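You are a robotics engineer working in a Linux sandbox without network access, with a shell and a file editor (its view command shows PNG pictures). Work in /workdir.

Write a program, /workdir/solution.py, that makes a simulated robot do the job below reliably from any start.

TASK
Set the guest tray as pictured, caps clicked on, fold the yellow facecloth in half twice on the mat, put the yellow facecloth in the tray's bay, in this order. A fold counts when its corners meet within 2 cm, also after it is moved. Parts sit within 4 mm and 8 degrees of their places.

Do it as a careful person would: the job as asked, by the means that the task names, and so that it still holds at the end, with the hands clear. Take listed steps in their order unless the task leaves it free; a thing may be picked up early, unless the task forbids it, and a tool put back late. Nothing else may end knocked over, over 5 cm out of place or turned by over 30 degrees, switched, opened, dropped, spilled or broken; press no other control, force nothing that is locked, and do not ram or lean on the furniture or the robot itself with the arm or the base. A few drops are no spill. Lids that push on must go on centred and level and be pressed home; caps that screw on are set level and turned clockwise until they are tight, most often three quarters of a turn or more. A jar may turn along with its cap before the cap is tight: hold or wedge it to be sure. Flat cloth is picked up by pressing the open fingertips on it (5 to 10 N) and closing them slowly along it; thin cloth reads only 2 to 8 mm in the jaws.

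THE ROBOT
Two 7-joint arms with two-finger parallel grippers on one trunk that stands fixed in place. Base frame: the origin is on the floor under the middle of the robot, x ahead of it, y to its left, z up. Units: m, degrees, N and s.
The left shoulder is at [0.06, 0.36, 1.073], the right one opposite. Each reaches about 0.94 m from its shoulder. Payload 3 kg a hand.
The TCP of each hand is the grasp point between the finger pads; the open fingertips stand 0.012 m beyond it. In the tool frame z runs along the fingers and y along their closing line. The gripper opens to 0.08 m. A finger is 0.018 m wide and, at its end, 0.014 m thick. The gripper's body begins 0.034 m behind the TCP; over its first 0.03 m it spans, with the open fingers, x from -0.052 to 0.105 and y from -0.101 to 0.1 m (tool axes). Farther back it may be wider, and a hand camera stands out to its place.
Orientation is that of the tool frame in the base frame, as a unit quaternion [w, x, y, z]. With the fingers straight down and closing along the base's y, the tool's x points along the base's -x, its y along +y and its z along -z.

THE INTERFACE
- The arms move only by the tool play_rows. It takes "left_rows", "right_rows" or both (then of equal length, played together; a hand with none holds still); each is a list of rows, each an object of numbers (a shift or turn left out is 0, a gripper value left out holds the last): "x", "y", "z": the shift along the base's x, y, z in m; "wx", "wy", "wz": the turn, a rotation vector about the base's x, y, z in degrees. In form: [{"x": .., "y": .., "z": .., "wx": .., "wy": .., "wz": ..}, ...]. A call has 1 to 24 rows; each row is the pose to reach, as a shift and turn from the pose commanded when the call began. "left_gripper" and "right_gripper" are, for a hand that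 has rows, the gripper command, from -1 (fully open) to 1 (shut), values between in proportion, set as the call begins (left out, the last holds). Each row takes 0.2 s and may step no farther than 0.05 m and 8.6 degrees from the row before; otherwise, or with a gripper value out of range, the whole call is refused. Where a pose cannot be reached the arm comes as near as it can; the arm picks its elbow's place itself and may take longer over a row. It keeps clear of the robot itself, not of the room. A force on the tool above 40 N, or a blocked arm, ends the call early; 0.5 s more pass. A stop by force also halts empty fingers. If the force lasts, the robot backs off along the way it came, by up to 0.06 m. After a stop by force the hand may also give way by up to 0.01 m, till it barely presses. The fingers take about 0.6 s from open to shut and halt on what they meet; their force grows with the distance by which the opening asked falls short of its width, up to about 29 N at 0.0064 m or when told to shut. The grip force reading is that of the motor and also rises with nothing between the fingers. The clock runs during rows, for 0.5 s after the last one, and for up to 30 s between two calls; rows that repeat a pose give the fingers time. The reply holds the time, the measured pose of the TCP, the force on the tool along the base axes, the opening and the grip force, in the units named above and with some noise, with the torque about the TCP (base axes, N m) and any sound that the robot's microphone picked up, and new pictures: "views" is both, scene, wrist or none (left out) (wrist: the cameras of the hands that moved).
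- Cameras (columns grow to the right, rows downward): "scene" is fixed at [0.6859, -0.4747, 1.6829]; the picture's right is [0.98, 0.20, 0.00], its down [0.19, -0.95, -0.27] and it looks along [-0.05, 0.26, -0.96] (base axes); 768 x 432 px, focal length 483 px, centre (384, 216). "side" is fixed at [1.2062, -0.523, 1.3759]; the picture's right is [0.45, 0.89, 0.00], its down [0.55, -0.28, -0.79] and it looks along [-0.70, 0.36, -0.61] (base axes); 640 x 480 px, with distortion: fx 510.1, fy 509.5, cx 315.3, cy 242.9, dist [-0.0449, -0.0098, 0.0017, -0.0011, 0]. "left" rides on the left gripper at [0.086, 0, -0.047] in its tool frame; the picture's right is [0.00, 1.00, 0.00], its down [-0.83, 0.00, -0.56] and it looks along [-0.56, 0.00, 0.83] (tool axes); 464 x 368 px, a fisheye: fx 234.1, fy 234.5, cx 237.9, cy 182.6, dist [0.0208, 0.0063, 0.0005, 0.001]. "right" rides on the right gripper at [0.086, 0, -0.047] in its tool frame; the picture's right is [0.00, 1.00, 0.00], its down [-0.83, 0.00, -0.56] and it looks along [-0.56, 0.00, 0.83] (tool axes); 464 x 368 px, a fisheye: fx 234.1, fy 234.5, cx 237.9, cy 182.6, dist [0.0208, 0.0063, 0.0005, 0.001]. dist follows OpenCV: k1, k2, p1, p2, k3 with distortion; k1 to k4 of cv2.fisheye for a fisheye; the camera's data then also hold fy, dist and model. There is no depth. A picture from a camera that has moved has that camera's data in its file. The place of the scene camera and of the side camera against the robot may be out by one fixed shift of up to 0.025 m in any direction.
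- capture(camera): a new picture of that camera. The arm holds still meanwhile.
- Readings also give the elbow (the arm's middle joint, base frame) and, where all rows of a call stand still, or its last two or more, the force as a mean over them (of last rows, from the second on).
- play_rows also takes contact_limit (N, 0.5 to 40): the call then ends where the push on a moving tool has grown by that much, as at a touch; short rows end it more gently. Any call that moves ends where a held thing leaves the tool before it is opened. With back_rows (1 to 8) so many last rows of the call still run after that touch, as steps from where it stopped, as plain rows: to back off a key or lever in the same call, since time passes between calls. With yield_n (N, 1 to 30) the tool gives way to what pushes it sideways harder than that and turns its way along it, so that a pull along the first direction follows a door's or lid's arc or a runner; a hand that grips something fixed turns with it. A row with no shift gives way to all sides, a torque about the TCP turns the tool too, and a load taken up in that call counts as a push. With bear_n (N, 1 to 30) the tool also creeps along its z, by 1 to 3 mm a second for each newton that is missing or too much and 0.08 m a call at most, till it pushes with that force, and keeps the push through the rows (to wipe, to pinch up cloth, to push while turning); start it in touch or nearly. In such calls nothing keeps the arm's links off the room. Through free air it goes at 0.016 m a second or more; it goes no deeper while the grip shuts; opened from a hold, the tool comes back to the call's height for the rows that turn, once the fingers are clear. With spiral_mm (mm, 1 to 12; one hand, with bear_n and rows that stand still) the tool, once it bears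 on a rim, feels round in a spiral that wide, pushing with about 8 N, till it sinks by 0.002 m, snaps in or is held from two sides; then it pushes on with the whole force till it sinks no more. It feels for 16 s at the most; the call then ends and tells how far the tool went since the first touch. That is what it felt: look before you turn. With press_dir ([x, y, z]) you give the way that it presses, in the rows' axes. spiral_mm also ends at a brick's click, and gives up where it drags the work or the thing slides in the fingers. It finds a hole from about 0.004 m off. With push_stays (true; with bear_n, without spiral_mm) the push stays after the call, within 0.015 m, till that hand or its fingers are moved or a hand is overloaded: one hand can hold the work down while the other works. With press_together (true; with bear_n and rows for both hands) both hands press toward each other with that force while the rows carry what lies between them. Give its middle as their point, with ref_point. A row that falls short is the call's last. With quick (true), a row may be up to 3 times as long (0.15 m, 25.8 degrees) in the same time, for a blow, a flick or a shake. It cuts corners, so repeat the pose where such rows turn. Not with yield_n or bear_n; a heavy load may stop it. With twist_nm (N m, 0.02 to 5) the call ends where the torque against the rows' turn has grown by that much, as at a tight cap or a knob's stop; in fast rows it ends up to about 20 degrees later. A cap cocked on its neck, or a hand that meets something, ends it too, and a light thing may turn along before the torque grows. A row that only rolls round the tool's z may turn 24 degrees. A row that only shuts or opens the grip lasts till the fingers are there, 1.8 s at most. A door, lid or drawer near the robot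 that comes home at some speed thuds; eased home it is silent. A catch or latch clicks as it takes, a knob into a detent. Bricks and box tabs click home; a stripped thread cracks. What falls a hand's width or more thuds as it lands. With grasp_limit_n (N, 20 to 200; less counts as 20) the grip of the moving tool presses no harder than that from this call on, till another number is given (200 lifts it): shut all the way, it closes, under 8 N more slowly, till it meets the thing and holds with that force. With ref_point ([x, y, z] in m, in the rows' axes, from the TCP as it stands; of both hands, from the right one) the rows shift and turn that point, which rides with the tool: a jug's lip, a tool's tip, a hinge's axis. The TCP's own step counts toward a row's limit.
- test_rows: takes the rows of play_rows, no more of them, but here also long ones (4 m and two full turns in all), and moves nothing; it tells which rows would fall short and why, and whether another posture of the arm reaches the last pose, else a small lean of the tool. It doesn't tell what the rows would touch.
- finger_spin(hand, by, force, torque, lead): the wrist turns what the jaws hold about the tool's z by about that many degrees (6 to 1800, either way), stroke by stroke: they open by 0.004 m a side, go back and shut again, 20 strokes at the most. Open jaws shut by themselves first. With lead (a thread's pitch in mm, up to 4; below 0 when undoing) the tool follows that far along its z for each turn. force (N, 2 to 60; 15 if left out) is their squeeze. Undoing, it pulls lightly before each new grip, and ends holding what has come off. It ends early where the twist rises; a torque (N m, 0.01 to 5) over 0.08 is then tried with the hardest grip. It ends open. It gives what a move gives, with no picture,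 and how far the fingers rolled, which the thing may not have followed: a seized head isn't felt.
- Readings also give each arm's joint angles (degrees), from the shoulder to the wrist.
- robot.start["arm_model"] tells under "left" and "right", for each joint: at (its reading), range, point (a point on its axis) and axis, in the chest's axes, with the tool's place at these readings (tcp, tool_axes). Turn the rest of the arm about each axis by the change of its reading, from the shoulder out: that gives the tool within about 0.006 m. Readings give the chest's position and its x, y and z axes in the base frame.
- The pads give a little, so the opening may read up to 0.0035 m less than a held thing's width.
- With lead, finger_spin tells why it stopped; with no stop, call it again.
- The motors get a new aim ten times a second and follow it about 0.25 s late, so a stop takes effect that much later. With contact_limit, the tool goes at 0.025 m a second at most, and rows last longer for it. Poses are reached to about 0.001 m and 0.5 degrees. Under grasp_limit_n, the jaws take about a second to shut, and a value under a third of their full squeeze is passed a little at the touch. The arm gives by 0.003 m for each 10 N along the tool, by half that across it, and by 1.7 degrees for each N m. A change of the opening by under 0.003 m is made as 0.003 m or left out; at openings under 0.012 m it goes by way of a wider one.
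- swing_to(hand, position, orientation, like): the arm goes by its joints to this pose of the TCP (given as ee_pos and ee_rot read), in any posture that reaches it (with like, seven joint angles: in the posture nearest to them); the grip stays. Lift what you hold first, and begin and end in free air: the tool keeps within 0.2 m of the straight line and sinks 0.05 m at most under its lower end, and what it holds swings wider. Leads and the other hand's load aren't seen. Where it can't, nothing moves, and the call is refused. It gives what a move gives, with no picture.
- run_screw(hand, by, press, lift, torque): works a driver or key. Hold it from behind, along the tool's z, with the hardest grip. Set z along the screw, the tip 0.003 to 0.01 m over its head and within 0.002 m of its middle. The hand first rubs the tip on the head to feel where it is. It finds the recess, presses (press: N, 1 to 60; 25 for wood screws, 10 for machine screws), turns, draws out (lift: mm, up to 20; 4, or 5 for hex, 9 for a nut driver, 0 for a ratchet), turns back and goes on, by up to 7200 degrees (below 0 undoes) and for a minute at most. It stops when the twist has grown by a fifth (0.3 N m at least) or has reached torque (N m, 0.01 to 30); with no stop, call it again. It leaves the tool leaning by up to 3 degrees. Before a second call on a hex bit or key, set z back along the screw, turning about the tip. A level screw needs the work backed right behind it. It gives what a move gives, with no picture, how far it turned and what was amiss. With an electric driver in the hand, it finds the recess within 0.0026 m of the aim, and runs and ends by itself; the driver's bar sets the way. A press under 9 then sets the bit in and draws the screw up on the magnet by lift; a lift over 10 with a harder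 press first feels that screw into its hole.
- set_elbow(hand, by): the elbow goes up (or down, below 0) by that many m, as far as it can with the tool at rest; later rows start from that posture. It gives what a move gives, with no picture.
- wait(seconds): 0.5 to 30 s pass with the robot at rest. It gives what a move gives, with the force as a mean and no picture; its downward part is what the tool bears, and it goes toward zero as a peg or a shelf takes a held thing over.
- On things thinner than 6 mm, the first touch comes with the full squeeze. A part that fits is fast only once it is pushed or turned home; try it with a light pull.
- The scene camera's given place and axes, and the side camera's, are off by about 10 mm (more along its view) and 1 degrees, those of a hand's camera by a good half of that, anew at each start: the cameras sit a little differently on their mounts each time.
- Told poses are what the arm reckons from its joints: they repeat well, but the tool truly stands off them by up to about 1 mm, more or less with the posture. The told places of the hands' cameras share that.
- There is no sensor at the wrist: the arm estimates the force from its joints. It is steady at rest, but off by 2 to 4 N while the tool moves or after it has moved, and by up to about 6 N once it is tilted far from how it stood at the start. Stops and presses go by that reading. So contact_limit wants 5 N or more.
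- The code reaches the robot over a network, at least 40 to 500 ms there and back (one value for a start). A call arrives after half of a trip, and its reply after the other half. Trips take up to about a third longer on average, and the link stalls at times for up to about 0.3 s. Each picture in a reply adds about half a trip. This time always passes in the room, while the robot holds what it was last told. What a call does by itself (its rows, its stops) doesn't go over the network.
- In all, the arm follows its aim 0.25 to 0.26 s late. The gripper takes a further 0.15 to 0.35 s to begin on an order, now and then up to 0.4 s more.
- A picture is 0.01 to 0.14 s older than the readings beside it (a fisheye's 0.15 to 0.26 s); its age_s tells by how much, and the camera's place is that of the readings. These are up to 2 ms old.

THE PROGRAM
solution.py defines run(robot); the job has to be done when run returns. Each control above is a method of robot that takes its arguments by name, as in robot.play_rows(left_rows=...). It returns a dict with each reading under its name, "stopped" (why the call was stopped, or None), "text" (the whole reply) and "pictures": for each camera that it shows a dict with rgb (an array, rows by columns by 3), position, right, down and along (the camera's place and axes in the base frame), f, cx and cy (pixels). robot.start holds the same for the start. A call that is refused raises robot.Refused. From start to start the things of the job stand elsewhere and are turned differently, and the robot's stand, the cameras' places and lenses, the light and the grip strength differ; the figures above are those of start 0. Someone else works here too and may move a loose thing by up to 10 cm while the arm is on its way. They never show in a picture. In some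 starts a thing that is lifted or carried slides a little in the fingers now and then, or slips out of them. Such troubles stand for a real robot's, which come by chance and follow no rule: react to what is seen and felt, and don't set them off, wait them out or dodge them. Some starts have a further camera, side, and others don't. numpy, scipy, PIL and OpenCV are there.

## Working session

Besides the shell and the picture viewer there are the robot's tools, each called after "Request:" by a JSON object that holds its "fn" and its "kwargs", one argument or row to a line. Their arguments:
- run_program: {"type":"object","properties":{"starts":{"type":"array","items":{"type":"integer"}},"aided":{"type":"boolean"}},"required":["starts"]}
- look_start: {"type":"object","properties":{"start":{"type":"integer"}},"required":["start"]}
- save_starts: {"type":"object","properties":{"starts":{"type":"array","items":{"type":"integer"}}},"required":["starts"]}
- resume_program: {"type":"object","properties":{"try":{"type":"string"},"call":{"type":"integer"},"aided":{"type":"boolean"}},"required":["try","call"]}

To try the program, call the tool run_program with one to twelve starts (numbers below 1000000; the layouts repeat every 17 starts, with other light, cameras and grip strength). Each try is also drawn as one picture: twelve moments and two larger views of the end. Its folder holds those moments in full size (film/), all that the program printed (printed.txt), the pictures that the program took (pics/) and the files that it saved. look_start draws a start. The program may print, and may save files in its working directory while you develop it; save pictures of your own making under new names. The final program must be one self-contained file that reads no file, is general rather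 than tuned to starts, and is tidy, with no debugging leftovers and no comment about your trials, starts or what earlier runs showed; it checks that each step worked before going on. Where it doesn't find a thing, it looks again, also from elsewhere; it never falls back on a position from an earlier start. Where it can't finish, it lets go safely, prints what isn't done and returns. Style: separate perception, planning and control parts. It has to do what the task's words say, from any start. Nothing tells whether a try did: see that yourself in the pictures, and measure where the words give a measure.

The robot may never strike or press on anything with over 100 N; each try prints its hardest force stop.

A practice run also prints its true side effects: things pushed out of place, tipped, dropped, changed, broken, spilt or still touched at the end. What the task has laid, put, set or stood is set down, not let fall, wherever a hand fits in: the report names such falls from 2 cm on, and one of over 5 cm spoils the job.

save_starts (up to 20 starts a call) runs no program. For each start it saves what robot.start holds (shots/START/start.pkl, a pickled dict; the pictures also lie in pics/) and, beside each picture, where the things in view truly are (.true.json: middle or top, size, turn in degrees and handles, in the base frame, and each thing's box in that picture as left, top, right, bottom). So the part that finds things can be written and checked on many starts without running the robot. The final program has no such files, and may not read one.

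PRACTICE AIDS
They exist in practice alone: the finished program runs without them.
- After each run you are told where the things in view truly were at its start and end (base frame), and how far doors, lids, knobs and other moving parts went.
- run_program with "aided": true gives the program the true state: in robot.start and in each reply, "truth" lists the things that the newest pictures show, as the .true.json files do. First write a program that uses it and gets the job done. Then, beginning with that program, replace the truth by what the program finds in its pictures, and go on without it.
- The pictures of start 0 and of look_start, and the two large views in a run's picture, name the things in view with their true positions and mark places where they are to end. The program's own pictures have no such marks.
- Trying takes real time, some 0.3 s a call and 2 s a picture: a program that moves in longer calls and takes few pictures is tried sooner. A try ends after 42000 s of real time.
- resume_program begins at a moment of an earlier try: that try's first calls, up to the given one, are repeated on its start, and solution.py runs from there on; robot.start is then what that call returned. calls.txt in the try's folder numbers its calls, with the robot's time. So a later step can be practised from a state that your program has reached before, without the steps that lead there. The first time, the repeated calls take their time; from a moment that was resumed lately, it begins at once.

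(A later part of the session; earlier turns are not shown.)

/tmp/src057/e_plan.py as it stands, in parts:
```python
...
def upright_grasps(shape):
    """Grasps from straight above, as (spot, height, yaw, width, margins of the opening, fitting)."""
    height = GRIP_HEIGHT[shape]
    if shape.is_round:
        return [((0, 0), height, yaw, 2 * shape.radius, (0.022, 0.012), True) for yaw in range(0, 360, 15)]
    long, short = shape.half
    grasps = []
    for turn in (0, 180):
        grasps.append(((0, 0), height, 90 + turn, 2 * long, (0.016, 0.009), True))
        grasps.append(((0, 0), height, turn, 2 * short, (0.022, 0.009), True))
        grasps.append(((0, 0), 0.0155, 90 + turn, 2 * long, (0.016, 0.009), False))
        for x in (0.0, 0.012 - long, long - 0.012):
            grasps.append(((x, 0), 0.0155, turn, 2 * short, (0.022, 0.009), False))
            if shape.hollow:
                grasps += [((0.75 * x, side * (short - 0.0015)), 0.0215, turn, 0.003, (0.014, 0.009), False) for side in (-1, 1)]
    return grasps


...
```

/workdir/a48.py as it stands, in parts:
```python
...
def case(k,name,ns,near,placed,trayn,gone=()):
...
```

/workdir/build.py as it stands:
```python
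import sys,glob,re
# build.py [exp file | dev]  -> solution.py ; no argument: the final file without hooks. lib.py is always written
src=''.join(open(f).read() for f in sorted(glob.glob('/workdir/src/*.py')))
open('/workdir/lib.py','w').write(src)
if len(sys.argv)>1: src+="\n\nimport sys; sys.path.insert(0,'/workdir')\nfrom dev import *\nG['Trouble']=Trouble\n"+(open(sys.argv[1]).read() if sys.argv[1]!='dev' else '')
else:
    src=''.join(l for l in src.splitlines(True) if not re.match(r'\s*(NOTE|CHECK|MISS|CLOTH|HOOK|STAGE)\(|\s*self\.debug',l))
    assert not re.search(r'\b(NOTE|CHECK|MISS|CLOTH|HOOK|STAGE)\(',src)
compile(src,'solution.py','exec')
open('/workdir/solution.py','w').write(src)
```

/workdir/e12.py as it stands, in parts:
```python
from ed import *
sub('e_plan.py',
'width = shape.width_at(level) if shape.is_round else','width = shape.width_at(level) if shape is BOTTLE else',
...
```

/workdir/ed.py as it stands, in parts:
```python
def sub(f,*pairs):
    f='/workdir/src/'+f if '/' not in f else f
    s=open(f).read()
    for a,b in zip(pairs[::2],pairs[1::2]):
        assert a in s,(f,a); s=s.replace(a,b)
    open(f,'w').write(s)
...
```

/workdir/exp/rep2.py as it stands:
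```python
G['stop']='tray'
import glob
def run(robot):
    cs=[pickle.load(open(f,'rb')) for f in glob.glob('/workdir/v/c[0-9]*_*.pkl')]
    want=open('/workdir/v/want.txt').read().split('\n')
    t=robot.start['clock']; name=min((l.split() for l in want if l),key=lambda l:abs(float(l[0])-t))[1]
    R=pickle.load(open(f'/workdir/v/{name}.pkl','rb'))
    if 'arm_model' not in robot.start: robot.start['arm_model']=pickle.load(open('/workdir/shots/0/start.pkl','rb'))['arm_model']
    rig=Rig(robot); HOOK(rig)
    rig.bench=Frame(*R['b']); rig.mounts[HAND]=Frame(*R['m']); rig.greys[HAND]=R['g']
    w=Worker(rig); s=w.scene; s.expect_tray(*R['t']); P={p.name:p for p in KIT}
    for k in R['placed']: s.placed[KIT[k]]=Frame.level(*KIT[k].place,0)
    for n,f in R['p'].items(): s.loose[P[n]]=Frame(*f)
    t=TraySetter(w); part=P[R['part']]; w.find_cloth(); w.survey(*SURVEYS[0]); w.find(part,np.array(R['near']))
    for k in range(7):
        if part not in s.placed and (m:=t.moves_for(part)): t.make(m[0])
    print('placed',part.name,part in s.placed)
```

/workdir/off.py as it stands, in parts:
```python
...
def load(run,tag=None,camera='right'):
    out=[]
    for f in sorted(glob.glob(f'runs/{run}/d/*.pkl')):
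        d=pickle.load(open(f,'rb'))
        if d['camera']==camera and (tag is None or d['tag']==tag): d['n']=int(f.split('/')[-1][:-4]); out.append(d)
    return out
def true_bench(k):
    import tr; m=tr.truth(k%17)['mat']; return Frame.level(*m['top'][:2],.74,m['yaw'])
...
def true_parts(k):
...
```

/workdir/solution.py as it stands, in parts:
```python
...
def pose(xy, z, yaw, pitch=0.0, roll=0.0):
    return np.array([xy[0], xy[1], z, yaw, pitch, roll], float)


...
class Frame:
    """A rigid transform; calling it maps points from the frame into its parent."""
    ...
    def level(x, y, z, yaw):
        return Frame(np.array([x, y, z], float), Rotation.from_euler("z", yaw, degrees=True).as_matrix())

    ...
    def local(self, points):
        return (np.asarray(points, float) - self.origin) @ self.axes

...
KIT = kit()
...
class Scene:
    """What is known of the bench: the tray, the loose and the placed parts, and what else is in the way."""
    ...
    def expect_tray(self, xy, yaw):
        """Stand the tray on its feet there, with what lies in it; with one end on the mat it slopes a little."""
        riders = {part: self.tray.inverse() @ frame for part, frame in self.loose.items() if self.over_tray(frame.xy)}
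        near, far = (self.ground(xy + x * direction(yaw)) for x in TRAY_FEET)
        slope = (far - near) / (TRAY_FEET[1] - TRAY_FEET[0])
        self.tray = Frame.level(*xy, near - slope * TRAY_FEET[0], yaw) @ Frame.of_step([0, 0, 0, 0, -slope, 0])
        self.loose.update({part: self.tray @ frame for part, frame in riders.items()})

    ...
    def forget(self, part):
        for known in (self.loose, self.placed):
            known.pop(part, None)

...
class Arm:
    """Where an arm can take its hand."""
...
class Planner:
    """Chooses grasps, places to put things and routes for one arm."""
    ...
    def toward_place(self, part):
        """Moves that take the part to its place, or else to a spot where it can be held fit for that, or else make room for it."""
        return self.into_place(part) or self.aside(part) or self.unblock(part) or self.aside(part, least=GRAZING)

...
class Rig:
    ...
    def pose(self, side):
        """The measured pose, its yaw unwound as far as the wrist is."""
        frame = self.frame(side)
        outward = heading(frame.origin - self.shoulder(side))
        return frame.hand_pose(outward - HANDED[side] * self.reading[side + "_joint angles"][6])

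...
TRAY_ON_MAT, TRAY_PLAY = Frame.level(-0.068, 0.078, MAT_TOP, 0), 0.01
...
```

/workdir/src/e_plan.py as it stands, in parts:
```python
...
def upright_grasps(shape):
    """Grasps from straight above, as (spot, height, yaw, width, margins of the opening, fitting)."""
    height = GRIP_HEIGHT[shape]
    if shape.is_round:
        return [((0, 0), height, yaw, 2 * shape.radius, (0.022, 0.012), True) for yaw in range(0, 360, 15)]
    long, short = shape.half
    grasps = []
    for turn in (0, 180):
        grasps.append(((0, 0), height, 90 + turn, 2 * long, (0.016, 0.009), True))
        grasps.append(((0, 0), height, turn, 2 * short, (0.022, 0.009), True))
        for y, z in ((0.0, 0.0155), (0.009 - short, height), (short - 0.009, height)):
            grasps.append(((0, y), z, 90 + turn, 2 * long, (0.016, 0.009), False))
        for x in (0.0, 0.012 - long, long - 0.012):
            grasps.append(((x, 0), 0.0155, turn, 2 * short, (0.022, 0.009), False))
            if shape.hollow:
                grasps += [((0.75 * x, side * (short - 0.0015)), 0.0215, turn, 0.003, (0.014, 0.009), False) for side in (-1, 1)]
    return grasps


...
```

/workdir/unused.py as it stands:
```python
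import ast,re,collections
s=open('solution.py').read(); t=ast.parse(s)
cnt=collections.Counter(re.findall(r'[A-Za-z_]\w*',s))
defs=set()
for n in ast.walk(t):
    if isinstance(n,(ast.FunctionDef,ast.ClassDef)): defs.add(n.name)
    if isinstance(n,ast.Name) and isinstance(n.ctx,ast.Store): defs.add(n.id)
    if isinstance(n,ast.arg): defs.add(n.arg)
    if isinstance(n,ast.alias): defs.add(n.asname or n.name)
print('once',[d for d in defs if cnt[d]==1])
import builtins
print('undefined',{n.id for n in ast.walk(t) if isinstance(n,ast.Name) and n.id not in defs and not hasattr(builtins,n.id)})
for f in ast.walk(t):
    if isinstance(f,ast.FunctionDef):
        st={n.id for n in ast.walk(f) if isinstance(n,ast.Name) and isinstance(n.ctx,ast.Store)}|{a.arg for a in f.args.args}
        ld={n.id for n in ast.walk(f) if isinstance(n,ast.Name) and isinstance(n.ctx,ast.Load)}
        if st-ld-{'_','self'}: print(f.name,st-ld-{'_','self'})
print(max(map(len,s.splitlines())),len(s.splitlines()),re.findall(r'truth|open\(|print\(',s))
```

Request:
{"fn": "resume_program", "kwargs": {
  "try": "057_start28",
  "call": 304,
  "aided": true
}}

```text
start 28: the program ran to its end; ended at 804 s after 57 calls; force stops 0; side effects: none; picture: runs/063_start28/film.png
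truly, at the start (base frame, m): soap dish middle [0.851, -0.456, 0.749], turned -37.0 degrees; soap rest middle [0.797, -0.507, 0.746], turned -47.0 degrees; guest soap middle [0.683, -0.457, 0.749], turned 61.0 degrees; cotton pot middle [0.756, -0.42, 0.763], turned -57.0 degrees; pot lid middle [0.637, -0.38, 0.749], turned -47.0 degrees; shampoo bottle middle [0.665, -0.256, 0.78], turned -45.0 degrees; lotion bottle middle [0.798, -0.611, 0.78], turned 15.0 degrees; shower gel bottle middle [0.569, -0.34, 0.78], turned -176.0 degrees; bath oil bottle middle [0.629, -0.209, 0.78], turned -49.0 degrees; bottle cap middle [0.716, -0.359, 0.748], turned -64.0 degrees; bottle cap middle [0.603, -0.293, 0.748], turned -65.0 degrees; bottle cap middle [0.513, -0.286, 0.748], turned 51.0 degrees; bottle cap middle [0.7, -0.286, 0.748], turned 129.0 degrees; yellow facecloth middle [0.555, -0.036, 0.767], its own corners [[0.457, -0.011, 0.753], [0.535, -0.047, 0.746], [0.598, -0.161, 0.779], [0.483, 0.015, 0.757]], 27% lying open; mat top [0.531, -0.056, 0.743], turned -45.0 degrees; tray's bay top [0.778, -0.19, 0.748], turned -45.0 degrees
truly, at the end (base frame, m): soap dish middle [0.612, -0.065, 0.759], turned -42.0 degrees; soap rest middle [0.656, -0.131, 0.762], turned -44.0 degrees; guest soap middle [0.683, -0.457, 0.749], turned 61.0 degrees; cotton pot middle [0.756, -0.42, 0.763], turned -57.0 degrees; pot lid middle [0.637, -0.38, 0.749], turned -47.0 degrees; shampoo bottle middle [0.654, 0.017, 0.79], turned -37.0 degrees; lotion bottle middle [0.685, -0.01, 0.79], turned 123.0 degrees; shower gel bottle middle [0.715, -0.037, 0.789], turned -83.0 degrees; bath oil bottle middle [0.745, -0.065, 0.789], turned 29.0 degrees; bottle cap middle [0.654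, 0.017, 0.827], turned -128.0 degrees; bottle cap middle [0.685, -0.01, 0.826], turned 5.0 degrees; bottle cap middle [0.715, -0.037, 0.826], turned 98.0 degrees; bottle cap middle [0.868, -0.146, 0.752], turned 61.0 degrees; yellow facecloth middle [0.436, -0.104, 0.766], its own corners [[0.345, -0.091, 0.77], [0.408, -0.122, 0.746], [0.432, -0.211, 0.778], [0.381, -0.046, 0.749]], 25% lying open; mat top [0.531, -0.056, 0.743], turned -45.0 degrees; tray's bay top [0.54, 0.054, 0.751], turned -42.0 degrees
placed soap rest False
```

```bash
cd /workdir; for r in 062_start25 063_start28; do echo == $r; grep "^> M\|^> move\|^> drop\|^> CHECK tum\|right_gripper': 1.0" runs/$r/log.txt | cut -c1-150 | head -24; done
```

```text
== 062_start25
> M tumbled pot lid 1.0000 [ 0.26  -0.011  0.02 ] 180
> CHECK tumbled pot lid err mm [-0.1 -0.7 -0. ] yaw -84.9 tilt est 180.0 true 180
> move pot lid False [   0.0007   -0.0012    0.0033  300.     -159.        0.    ] 0.0720 [ 0.2973 -0.0599]
 #26 n=5 t=787.7 {'right_gripper': 1.0} r [0.6754, -0.0766, 0.7546] F[-1.3, 1.5, -1.0] w44.9 g20  
> M tumbled pot lid 1.0000 [ 0.272 -0.078 -0.001] 1
> CHECK tumbled pot lid err mm [-0.2 -0.  -0. ] yaw -78.6 tilt est 0.0 true 0
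> move pot lid True [  0.      0.      0.017 315.      0.      0.   ] 0.0680 [0.1459 0.0374]
 #50 n=5 t=843.2 {'right_gripper': 1.0} r [0.6868, -0.1436, 0.7575] F[-0.6, -0.2, 0.7] w44.5 g20  
== 063_start28
> M tumbled soap rest 0.9700 [0.14  0.038 0.016] 18
> CHECK tumbled soap rest err mm [-1.4 -0.3 -0.2] yaw 0.8 tilt est 18.4 true 19
 #25 n=5 t=741.0 {'right_gripper': 1.0} r [0.4727, 0.108, 0.7646] F[1.5, -1.2, 0.0] w3.9 g34  
 #36 n=5 t=761.3 {'right_gripper': 1.0} r [0.4755, 0.1103, 0.7646] F[-1.2, -1.7, 1.8] w3.9 g34  
> move soap rest False [  0.       0.       0.0155  90.     -15.       0.    ] 0.0800 [ 0.2   -0.078]
> M tumbled soap rest 0.8500 [0.141 0.037 0.016] 20
> CHECK tumbled soap rest err mm [-0.6  0.1 -0.1] yaw 0.4 tilt est 19.9 true 19
```

```bash
cd /workdir && grep -v "miss r" runs/063_start28/log.txt | tail -42 | cut -c1-170; grep "tray error" runs/063_start28/log.txt; ls runs/063_start28/pics/*.png | tail -7 | sed 's/.*\///; s/_.*//' | tr '\n' ' '
```

```text
 #26 n=1 t=741.9  r [0.4726, 0.108, 0.7646] F[1.4, -1.4, 0.2] w3.9 g33  
 #27 n=2 t=743.0  r [0.4735, 0.1074, 0.7782] F[4.7, -2.2, -5.4] w3.9 g34  
 #28 n=1 t=744.0 {'contact_limit': 20} r [0.4759, 0.1102, 0.7793] F[-2.2, 4.5, -4.4] w4.3 g34  
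 #29 n=3 t=745.3 {'contact_limit': 14} r [0.4755, 0.1097, 0.7654] F[-1.5, 5.2, -2.3] w4.3 g34  
 #30 n=5 t=747.9 {'right_gripper': 0.25} r [0.4756, 0.1096, 0.765] F[-0.8, 0.7, -0.3] w30.1 g0  
 #31 n=4 t=749.5  r [0.4772, 0.1067, 0.8251] F[0.0, 0.6, -0.7] w30.1 g0  
 #32 n=12 t=752.7 {'right_gripper': -1.0} r [0.669, -0.0032, 0.9065] F[-0.6, 0.3, 0.2] w80.0 g0  
 #33 capture right tray error [-0.0055  0.002 ]
> tray share 0.6175
> CHECK tray  err mm [-0.8  0.3 -0.6] yaw 0.1 tilt est 0.6 true None
> tray error [-0.0039  0.0048] 3.1399
 #34 n=11 t=756.4 {'right_gripper': 0.25} r [0.4757, 0.1111, 0.8142] F[0.1, -0.1, 0.2] w29.7 g0  
 #35 n=3 t=759.1 {'contact_limit': 10} r [0.475, 0.1105, 0.7644] F[0.4, 1.7, 0.8] w29.7 g0  
 #36 n=5 t=761.3 {'right_gripper': 1.0} r [0.4755, 0.1103, 0.7646] F[-1.2, -1.7, 1.8] w3.9 g34  
 #37 n=1 t=762.2  r [0.4755, 0.1103, 0.7646] F[-1.0, -0.7, 0.7] w3.9 g34  
 #38 n=2 t=763.4  r [0.4767, 0.1103, 0.7768] F[1.9, -1.1, -5.0] w3.9 g34  
 #39 n=1 t=764.4 {'contact_limit': 20} r [0.4768, 0.1098, 0.7786] F[-2.1, 4.3, -4.0] w4.3 g34  
 #40 n=3 t=765.7 {'contact_limit': 14} r [0.4763, 0.1102, 0.7653] F[-1.3, 4.9, -2.8] w4.3 g34  
 #41 n=5 t=768.4 {'right_gripper': 0.25} r [0.4765, 0.1103, 0.7655] F[0.0, 0.9, -0.9] w30.1 g0  
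 #42 n=4 t=770.0  r [0.4777, 0.1086, 0.8256] F[-1.2, 0.9, -0.8] w30.1 g0  
 #43 n=12 t=773.1 {'right_gripper': -1.0} r [0.6696, -0.0034, 0.9071] F[-1.1, 1.0, -0.4] w80.0 g0  
 #44 capture right tray error [-0.0039  0.0048]
> tray share 0.6019
> CHECK tray  err mm [-0.9 -0.3 -0.6] yaw -0.2 tilt est 0.6 true None
> move soap rest False [  0.       0.       0.0155  90.     -15.       0.    ] 0.0800 [ 0.2   -0.078]
 #45 n=8 t=777.1 {'right_gripper': -1.0} r [0.6542, -0.1317, 0.8515] F[-0.1, 0.0, 0.7] w80.0 g0  
 #46 capture right move soap rest
> CHECK seen soap rest err mm [-0.4  0.2 -0.2] yaw -0.2 tilt est 18.4 true 19
 #47 n=5 t=781.6 {'contact_limit': 10} r [0.6542, -0.1325, 0.7845] F[-0.7, 0.0, 2.0] w80.0 g0 STOP stopped in row 5 (right hand): the force on the tool changed by as much
 #48 n=5 t=783.3  r [0.6541, -0.1328, 0.8638] F[-0.8, 0.6, -0.4] w80.0 g0  
 #49 n=14 t=786.9 {'right_gripper': -1.0} r [0.6368, -0.1348, 0.9527] F[1.3, 0.9, -0.4] w80.0 g0  
 #50 n=14 t=790.4 {'right_gripper': -1.0} r [0.6143, -0.1375, 0.9525] F[0.3, 0.1, 0.0] w80.0 g0  
 #51 capture right move soap rest
> seek soap rest
 #52 n=10 t=793.7 {'right_gripper': -1.0} r [0.6729, -0.1354, 0.8804] F[-1.3, 0.6, 0.3] w80.0 g0  
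 #53 capture right seek soap rest
 #54 n=19 t=798.6 {'right_gripper': -1.0} r [0.6296, -0.1555, 0.8863] F[-0.2, 1.0, 0.9] w80.0 g0  
 #55 capture right seek soap rest
 #56 n=18 t=803.3 {'right_gripper': -1.0} r [0.644, -0.0977, 0.8863] F[-1.0, -0.5, 0.4] w80.0 g0  
 #57 capture right seek soap rest
> M tumbled soap rest 0.8500 [0.141 0.037 0.016] 20
> CHECK tumbled soap rest err mm [-0.6  0.1 -0.1] yaw 0.4 tilt est 19.9 true 19
> tray error [-0.0055  0.002 ] 3.8188
 #33 capture right tray error [-0.0055  0.002 ]
> tray error [-0.0039  0.0048] 3.1399
 #44 capture right tray error [-0.0039  0.0048]
385 397 399 404 406 408 410 
```

```bash
cd /workdir && grep "M find.*\(cap\|cotton pot\).* \(8[0-9]\|9[0-9]\) #" runs/*/log.txt | cut -c1-140 | head -20
```

```text
runs/057_start28/log.txt:> M find orange cap ([302, 175, 13], 91) true [302, 175, 12] 90 #234
runs/057_start28/log.txt:> M find orange cap ([302, 175, 13], 90) true [302, 175, 12] 90 #252
runs/057_start28/log.txt:> M find orange cap ([301, 175, 13], 91) true [302, 175, 12] 90 #689
runs/057_start30/log.txt:> M find teal cap ([210, -84, 12], 88) true [210, -85, 12] 90 #161
```

```bash
cd /workdir && grep "capture\|^> M\|^> move" runs/057_start30/log.txt | sed -n '28,52p' | cut -c1-110; grep -h "^161 " runs/057_start30/calls.txt
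```

```text
 #83 capture right move pink bottle
 #89 capture right move pink bottle
 #94 capture right inspect pink bottle
> move cream bottle True [  0.      0.      0.055 105.      0.      0.   ] 0.0520 [0.1228 0.1262]
 #96 capture right move cream bottle
 #101 capture right move cream bottle
 #106 capture right inspect cream bottle
> move orange bottle True [  0.      0.      0.055 105.      0.      0.   ] 0.0520 [0.1632 0.1261]
 #108 capture right move orange bottle
 #113 capture right move orange bottle
 #118 capture right inspect orange bottle
> move teal cap True [ 0.      0.      0.0165 90.      0.      0.    ] 0.0460 [0.0411 0.1258]
 #120 capture right move teal cap
> M INJECT teal cap [93, -19, 58]
 #131 capture right dropped teal cap
 #133 capture right seek teal cap
 #135 capture right seek teal cap
 #137 capture right seek teal cap
> M tumbled teal cap 0.7300 [0.087 0.028 0.026] 167
> M find teal cap ([85, 28, 17], 180) true [86, 27, 18] 180 #137
> move teal cap False [  -0.0038   -0.0032   -0.0046  220.     -159.        0.    ] 0.0500 [ 0.2018 -0.0757]
 #140 capture right move teal cap
 #153 capture right move teal cap
 #157 capture right seek teal cap
 #159 capture right seek teal cap
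161 346.8 s capture
```

```bash
cd /workdir && ./py - <<'E'
from a48 import *
case(30,'teal cap',(157,159,161),(.21,-.085),range(4),118)
E
echo "346.8 c30_4" >> v/want.txt; sed 's/^    for k in range(7):/    allg=GRASPS[CAP]; GRASPS[CAP]=[g for g in allg if g.pose[5]]; g=t.planner._picks(part,GRASPS[CAP],obstacles(s,[part]))[0][1]; GRASPS[CAP]=allg; t.make(t.planner.resting(part,g,s.loose[part]))\n    for k in range(7):/' exp/rep2.py > exp/rep3.py; python build.py exp/rep3.py
```

```text
30 teal cap True (array([209.75, -84.33,  12.03]), 88.36073218240901) 0.3s
    teal cap False [ -3.94   0.     9.19 180.   -80.     0.  ] False -52 hand [ 210.12  -83.88   15.98 -129.35    8.36    0.  ] -> [199.47 -78.65  15.08] 28 0.2s
    teal cap True [ 0.   0.  16.5 45.   0.   0. ] False None hand [199.47 -78.65  16.5   95.96  -0.     0.  ] -> [ 41.55 126.57  77.27] 1 0.2s
```

Request:
{"fn": "resume_program", "kwargs": {
  "try": "057_start30",
  "call": 161,
  "aided": true
}}

```text
start 30: the program ran to its end; ended at 497 s after 71 calls; force stops 0; side effects: none; picture: runs/064_start30/film.png
truly, at the start (base frame, m): soap dish middle [0.866, -0.468, 0.749], turned -54.0 degrees; soap rest middle [0.823, -0.522, 0.746], turned -49.0 degrees; guest soap middle [0.726, -0.448, 0.749], turned 145.0 degrees; cotton pot middle [0.792, -0.395, 0.763], turned -139.0 degrees; pot lid middle [0.701, -0.333, 0.749], turned 101.0 degrees; shampoo bottle middle [0.646, -0.25, 0.78], turned -51.0 degrees; lotion bottle middle [0.798, -0.616, 0.78], turned 112.0 degrees; shower gel bottle middle [0.571, -0.292, 0.78], turned -10.0 degrees; bath oil bottle middle [0.496, -0.298, 0.78], turned -167.0 degrees; bottle cap middle [0.563, -0.361, 0.748], turned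 44.0 degrees; bottle cap middle [0.611, -0.336, 0.748], turned 144.0 degrees; bottle cap middle [0.65, -0.446, 0.748], turned -52.0 degrees; bottle cap middle [0.63, -0.386, 0.748], turned -73.0 degrees; yellow facecloth middle [0.51, -0.086, 0.766], its own corners [[0.41, -0.091, 0.757], [0.492, -0.101, 0.746], [0.613, -0.194, 0.757], [0.423, -0.063, 0.765]], 30% lying open; mat top [0.531, -0.056, 0.743], turned -45.0 degrees; tray's bay top [0.778, -0.19, 0.748], turned -45.0 degrees
truly, at the end (base frame, m): soap dish middle [0.866, -0.468, 0.749], turned -54.0 degrees; soap rest middle [0.823, -0.522, 0.746], turned -49.0 degrees; guest soap middle [0.726, -0.448, 0.749], turned 145.0 degrees; cotton pot middle [0.792, -0.395, 0.763], turned -139.0 degrees; pot lid middle [0.701, -0.333, 0.749], turned 101.0 degrees; shampoo bottle middle [0.65, 0.005, 0.79], turned -36.0 degrees; lotion bottle middle [0.679, -0.023, 0.79], turned -143.0 degrees; shower gel bottle middle [0.707, -0.054, 0.789], turned 65.0 degrees; bath oil bottle middle [0.735, -0.082, 0.789], turned -92.0 degrees; bottle cap middle [0.65, 0.005, 0.827], turned 0.0 degrees; bottle cap middle [0.611, -0.336, 0.748], turned 144.0 degrees; bottle cap middle [0.65, -0.446, 0.748], turned -52.0 degrees; bottle cap middle [0.63, -0.386, 0.748], turned -73.0 degrees; yellow facecloth middle [0.408, -0.129, 0.765], its own corners [[0.355, -0.065, 0.746], [0.406, -0.14, 0.746], [0.345, -0.206, 0.74], [0.333, -0.147, 0.743]], 28% lying open; mat top [0.531, -0.056, 0.743], turned -45.0 degrees; tray's bay top [0.537, 0.047, 0.751], turned -45.0 degrees
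placed teal cap True
```

```bash
cd /workdir; for r in 064_start30; do echo == $r; grep "^> M\|^> move\|^> drop\|^> CHECK tum\|right_gripper': 1.0" runs/$r/log.txt | cut -c1-150 | head -24; done
```

```text
== 064_start30
> M tumbled teal cap 0.9800 [ 0.205 -0.091  0.012] 89
> CHECK tumbled teal cap err mm [-0.5  0.6  0.1] yaw -88.0 tilt est 88.6 true 90
> move teal cap False [ -0.0039  -0.0007   0.0085 280.       0.      90.    ] 0.0330 [0.2635 0.0097]
 #25 n=5 t=396.2 {'right_gripper': 1.0} r [0.6208, -0.2648, 0.7554] F[0.3, -1.8, -0.8] w16.9 g29  
> M tumbled teal cap 0.9600 [0.26  0.012 0.012] 90
> CHECK tumbled teal cap err mm [-0.3  0.2  0.1] yaw -89.1 tilt est 90.0 true 90
> move teal cap False [ -0.0039   0.       0.0092 180.     -80.       0.    ] 0.0500 [0.3192 0.022 ]
 #44 n=5 t=439.8 {'right_gripper': 1.0} r [0.7164, -0.2336, 0.7556] F[1.5, -0.4, 1.2] w23.2 g29  
> M tumbled teal cap 0.9900 [ 0.308  0.021 -0.001] 2
> CHECK tumbled teal cap err mm [-0.6  0.5  0.5] yaw 14.4 tilt est 0.0 true 0
> move teal cap True [ 0.      0.      0.0165 90.      0.      0.    ] 0.0460 [0.0412 0.1265]
 #62 n=5 t=479.0 {'right_gripper': 1.0} r [0.7643, -0.2586, 0.756] F[1.2, 1.0, 1.5] w23.0 g29  
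```

```bash
cd /workdir && python build.py && python unused.py; awk 'length>150' solution.py | wc -l; wc -l solution.py; cat > a51.py <<'E'
from off import *
import time
for k in range(17):
    b=true_bench(k); st=pickle.load(open(f'/workdir/shots/{k}/start.pkl','rb')); chest=Frame(np.array(st['chest position']),np.array(st['chest axes']).T); arm=Arm(b.local(chest(st['arm_model']['right']['point'][0])))
    s=Scene(); s.expect_tray(TRAY_ON_MAT.xy,0); s.loose=true_parts(k); pl=Planner(s,arm); out=[]; t=time.time()
    for p in KIT:
        if p not in s.loose: s.placed[p]=Frame.level(*p.place,0); out.append('-'); continue
        for n in range(5):
            ms=pl.toward_place(p)
            if not ms: out.append('X'+p.name); s.forget(p); s.placed[p]=Frame.level(*p.place,0); break
            m=ms[0]; s.forget(m.part)
            if m.final: s.placed[p]=Frame.level(*p.place,0); out.append(str(n+1)); break
            if abs(m.grasp.pose[1])>.005 and m.grasp.width>.01: out.append('(off %s)'%m.part.name)
            s.loose[m.part]=m.goal
    print(k,' '.join(out),'%.0fs'%(time.time()-t))
E
./py a51.py
```

```text
once ['__call__', '__matmul__']
undefined {'trouble'}
146 2636 ['print(', 'print(']
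0
2636 solution.py
0 1 1 1 1 1 1 1 1 3 2 1 1 1 3s
1 1 1 1 1 1 1 1 1 3 (off soap) (off soap rest) 3 1 1 1 4s
2 1 1 1 1 1 1 1 1 3 2 1 1 1 3s
3 1 1 1 1 1 1 1 1 1 1 1 1 1 2s
4 1 1 1 1 1 1 1 1 2 2 1 1 1 3s
5 1 1 1 1 1 1 1 1 3 (off soap rest) 2 1 1 1 3s
6 1 1 1 1 1 1 1 1 1 1 1 1 1 2s
7 1 1 2 1 1 1 1 1 3 2 1 1 1 4s
8 1 1 1 1 1 1 1 1 2 2 1 1 1 3s
9 1 1 1 1 1 1 1 1 1 1 2 1 1 3s
10 1 1 1 1 1 1 1 1 1 1 1 1 1 2s
11 1 1 1 1 1 1 1 1 1 1 1 1 1 2s
12 1 1 1 1 1 1 1 1 1 1 1 1 1 2s
13 1 1 1 1 1 1 1 1 (off soap dish) 2 1 1 1 1 3s
14 1 1 1 1 1 1 1 1 3 (off soap rest) 2 1 1 1 3s
15 1 1 1 1 1 1 1 1 3 2 1 1 1 3s
16 1 1 1 1 1 1 1 1 1 1 2 1 1 3s
```

```bash
cd /workdir && cat > e13.py <<'E'
from ed import *
sub('e_plan.py','''        for y, z in ((0.0, 0.0155), (0.009 - short, height), (short - 0.009, height)):
            grasps.append(((0, y), z, 90 + turn, 2 * long, (0.016, 0.009), False))
''','''        grasps.append(((0, 0), 0.0155, 90 + turn, 2 * long, (0.016, 0.009), False))
''')
E
python e13.py && python build.py && ./py a51.py && python unused.py && diff /tmp/final053.py solution.py; cp solution.py /tmp/final065.py; rm -rf /tmp/src065; cp -r src /tmp/src065; cat res.sh
```

```text
0 1 1 1 1 1 1 1 1 3 2 1 1 1 3s
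1 1 1 1 1 1 1 1 1 3 3 1 1 1 3s
2 1 1 1 1 1 1 1 1 3 2 1 1 1 3s
3 1 1 1 1 1 1 1 1 1 1 1 1 1 2s
4 1 1 1 1 1 1 1 1 2 2 1 1 1 3s
5 1 1 1 1 1 1 1 1 3 2 1 1 1 3s
6 1 1 1 1 1 1 1 1 1 1 1 1 1 2s
7 1 1 2 1 1 1 1 1 3 2 1 1 1 3s
8 1 1 1 1 1 1 1 1 2 2 1 1 1 3s
9 1 1 1 1 1 1 1 1 1 1 2 1 1 3s
10 1 1 1 1 1 1 1 1 1 1 1 1 1 2s
11 1 1 1 1 1 1 1 1 1 1 1 1 1 2s
12 1 1 1 1 1 1 1 1 1 1 1 1 1 2s
13 1 1 1 1 1 1 1 1 2 1 1 1 1 3s
14 1 1 1 1 1 1 1 1 3 2 1 1 1 3s
15 1 1 1 1 1 1 1 1 3 2 1 1 1 3s
16 1 1 1 1 1 1 1 1 1 1 2 1 1 3s
once ['__matmul__', '__call__']
undefined {'trouble'}
146 2635 ['print(', 'print(']
12c12
< from itertools import product
---
> from itertools import cycle, product
453c453
< UPRIGHT, OVERTURNED = 8, 158
---
> UPRIGHT, OVERTURNED, SUNKEN = 8, 158, -0.004
579c579,582
<     """Refine where a part is. Returns its frame and the share of its outline that fits."""
---
>     """Refine where a part is. Returns its frame and the share of its outline that fits.
> 
>     The soap rest's sides lose their colour in the shade, so its lean is told by its top alone.
>     """
584a588,589
>     if part.shape is REST and (len(views) > 1 or frame.tilt > UPRIGHT):
>         above = SHOWS_ABOVE[REST]
619c624,626
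<         turns += [(way, 90, 0) for way in range(0, 360, 20)]
---
>         turns += [(way, 90, 0) for way in range(0, 360, 20)] + [(yaw, 180, 0)] * (shape is LID)
>     elif shape is SOAP:
>         turns += [turn for way in range(0, 180, 20) for turn in ((way, 90, 0), (way, 0, 90))]
651a659,662
> 
>     def merit(fit):
>         return fit[1] - (fit[0](part.shape.skin)[:, 2].min() < SUNKEN)
> 
653,654c664,665
<     fits = [fit_part(views, part, frame, ANYHOW, (4, 3, 2, 2)) for frame, _ in sorted(fits, key=lambda fit: -fit[1])[:5]]
<     frame, share = max(fits, key=lambda fit: fit[1])
---
>     fits = [fit_part(views, part, frame, ANYHOW, (4, 3, 2, 2)) for frame, _ in sorted(fits, key=merit)[-5:]]
>     frame, share = max(fits, key=merit)
798c809,814
<         self.loose.pop(part, None)
---
>         for known in (self.loose, self.placed):
>             known.pop(part, None)
> 
>     def loosen(self, part):
>         """Count a part as loose where it stands. Returns its frame."""
>         self.loose[part] = self.frames()[part]
799a816
>         return self.loose[part]
859c876
<         if share >= 0.95 * part.shape.sure and -0.004 < frame(part.shape.skin)[:, 2].min() < 0.06:
---
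>         if share >= 0.95 * part.shape.sure and SUNKEN < frame(part.shape.skin)[:, 2].min() < 0.06:
1071c1088
< WRIST_TURN, WORKING_TURN = (-100.0, 198.0), 45.0
---
> WRIST_TURN, WORKING_TURN, MOST_LEAN = (-100.0, 198.0), 45.0, 48.0
1073a1091
> CLEAR, GRAZING = 0.0015, -0.001
1189c1207
<     has fallen over names the pitch of the hand at which to put it down again.
---
>     has fallen over names the pitch of the hand at which to put it down again, and whether it still lies then.
1197a1216
>     lays: bool = False
1201a1221,1224
>     def lean(self, frame):
>         """How far the fingers are from pointing straight down."""
>         return 180 - (frame @ Frame.of_hand(self.pose)).tilt
> 
1212c1235
<             CAP: ((0.0085,), -52, 38), LID: ((0.011,), -75, 45)}
---
>             CAP: ((0.0085,), -52, 38), LID: ((0.011,), -75, 45), SOAP: ((0.009,), -55, 45)}
1234c1257,1260
<     """Grasps of a round part that lies on its side or its head: to stand it up, or else to lay it down in a handier way."""
---
>     """Grasps of a part that lies on its side or its head: to stand it up, or else to lay it down in a handier way.
> 
>     A cap or pot that has rolled against something can only be taken by its ends.
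>     """
1236,1237c1262,1263
<     pitches, grasps = (-166, -159, -150, -130, -105, -90, -80, -70, -57, 70, 90), []
<     for height, pitch, yaw, short, margin in product(heights, pitches, range(0, 360, 20), (0.004, 0.008, 0.014), (0.026, 0.012)):
---
>     pitches, yaws, grasps = (-166, -159, -150, -130, -105, -90, -80, -70, -57, 70, 90), range(0, 360, 20 if shape.is_round else 90), []
>     for height, pitch, yaw, short, margin in product(heights, pitches, yaws, (0.004, 0.008, 0.014), (0.026, 0.012)):
1241c1267,1268
<         spot, width = Frame.of_hand(pose((0, 0), level, yaw, pitch))([0, 0, -short]), shape.width_at(level)
---
>         spot = Frame.of_hand(pose((0, 0), level, yaw, pitch))([0, 0, -short])
>         width = shape.width_at(level) if shape is BOTTLE else 2 * shape.half[yaw % 180 == 0]
1243c1270,1273
<         grasps.append(Grasp(pose(spot, spot[2], yaw, pitch), width + margin, width, False, cost, 0.0, end_pitch))
---
>         grasps.append(Grasp(pose(spot, spot[2], yaw, pitch), width + margin, width, False, cost, 0.0, end_pitch, not stands))
>     for yaw, short in product(yaws, (0.004, 0.009) * (shape in MOUTH)):
>         spot = Frame.of_hand(pose((0, 0), shape.height / 2, yaw, 0, 90))([0, 0, -short])
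>         grasps.append(Grasp(pose(spot, spot[2], yaw, 0, 90), shape.height + 0.016, shape.height, False, 14 + 200 * short, 0.0, 0.0, True))
1249c1279
<     grasps = righting_grasps(shape) if shape.is_round else []
---
>     grasps = righting_grasps(shape) if shape in RIGHTING else []
1283c1313
<     def strain(self, hand_pose, opening, points, least=0.0015):
---
>     def strain(self, hand_pose, opening, points, least):
1302,1303c1332,1333
<     def _picks(self, part, grasps, points):
<         """The grasps that can be made where the part stands, the easiest first.
---
>     def _picks(self, part, grasps, points, least=CLEAR):
>         """The grasps that can be made where the part stands and do not shut on the tray, the easiest first.
1307c1337
<         frame, picks = self.scene.frames()[part], []
---
>         frame, rims, picks = self.scene.frames()[part], self.scene.tray(np.vstack(TRAY_RIMS)), []
1309d1338
<             lean = 180 - (frame @ Frame.of_hand(grasp.pose)).tilt
1311c1340,1341
<             if misses > grasp.fitting or lean > 48 or self._over_ground(hand_pose := grasp.on(frame), grasp.opening) < 0.0003:
---
>             if (misses > grasp.fitting or grasp.lean(frame) > MOST_LEAN
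>                     or self._over_ground(hand_pose := grasp.on(frame), grasp.opening) < 0.0003):
1313c1343,1344
<             if np.isfinite(cost := grasp.cost + self.strain(hand_pose, grasp.opening, points)):
---
>             cost = grasp.cost + self.strain(hand_pose, grasp.opening, points, least)
>             if np.isfinite(cost) and clearance(self.arm, hand_pose, grasp.width, rims) > GRAZING:
1324c1355
<         return self._best_goal(grasp, goals, obstacles(self.scene, [part, part.base]), -0.001)
---
>         return self._best_goal(grasp, goals, obstacles(self.scene, [part, part.base]), GRAZING)
1337c1368
<         return self.into_place(part) or self.aside(part) or self.unblock(part)
---
>         return self.into_place(part) or self.aside(part) or self.unblock(part) or self.aside(part, least=GRAZING)
1363a1395,1400
>     def _sequels(self, part, grasp):
>         """The grasps that take a part further once this one has put it down."""
>         if grasp.lays:
>             return [other for other in GRASPS[part.shape] if other.end_pitch is not None and not other.lays][::6]
>         return [other for other in GRASPS[part.shape] if other.fitting and (part.shape.is_round or np.isfinite(self._placing(part, other)[0]))]
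> 
1365,1368c1402,1404
<         """The move that puts a held part from that frame on a free spot where it can be gripped fit for its place, or None."""
<         points = obstacles(self.scene, [part])
<         fitting = [other for other in GRASPS[part.shape] if other.fitting and (part.shape.is_round or np.isfinite(self._placing(part, other)[0]))]
<         spots = self.free_spots(part, frame.xy, keep_out)
---
>         """The move that puts a held part from that frame on a free spot with room for its next grasp, or None."""
>         points, sequels = obstacles(self.scene, [part]), self._sequels(part, grasp)
>         spots = self.free_spots(part, frame.xy, lambda xy: keep_out(xy) or (grasp.lays and self.scene.over_tray(xy, part.shape.height)))
1371,1372c1407,1409
<             upright = Frame.level(*xy, self.scene.support(xy), goal.yaw)
<             if np.isfinite(cost) and any(self.strain(other.on(upright), other.opening, points, 0.006) < 2 for other in fitting):
---
>             settled = goal if grasp.lays else Frame.level(*xy, self.scene.support(xy), goal.yaw)
>             if np.isfinite(cost) and any(other.lean(settled) < MOST_LEAN and self.strain(other.on(settled), other.opening, points, 0.006) < 2
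>                                          for other in sequels):
1376c1413
<     def aside(self, part, keep_out=lambda xy: False):
---
>     def aside(self, part, keep_out=lambda xy: False, least=CLEAR):
1378c1415
<         picks = self._picks(part, GRASPS[part.shape], obstacles(self.scene, [part]))[:4]
---
>         picks = self._picks(part, GRASPS[part.shape], obstacles(self.scene, [part]), least)[:4]
1972a2010
>         self.look_turns = defaultdict(lambda: cycle((0, -30, 20)))
2049c2087,2088
<         """Look from three sides at the spots where these pictures hint at a part. Tells whether it was found."""
---
>         """Look from three sides at the spots where these pictures hint at a part, each time from other ones. Tells whether it was found."""
>         shift = next(self.look_turns[part])
2051c2090
<             close = [self.look_down(xy, 0.2, turn, pitch) for turn, pitch in ((175, -8), (55, -4), (-65, -4))]
---
>             close = [self.look_down(xy, 0.2, turn + shift, pitch) for turn, pitch in ((175, -8), (55, -4), (-65, -4))]
2167,2168c2206,2207
<         while moves_left[part] and (moves := self.moves_for(part)):
<             moves_left[part] -= 1
---
>         while moves_left[part] > 0 and (moves := self.moves_for(part)):
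>             moves_left[part] -= 4 if moves[0].grasp.lays else 1
2236,2238c2275
<         expected = self.scene.frames()[part]
<         self.scene.forget(part)
<         self.scene.loose[part] = expected
---
>         expected = self.scene.loosen(part)
#!/bin/bash
for n in "$@"; do for r in runs/$(printf %03d $n)_start*; do echo == $r; grep -E "^> (PARAMS|REL|pinched|slide|False|M)|STOP" $r/log.txt | cut -c1-200; tail -3 $r/printed.txt; done; done
```

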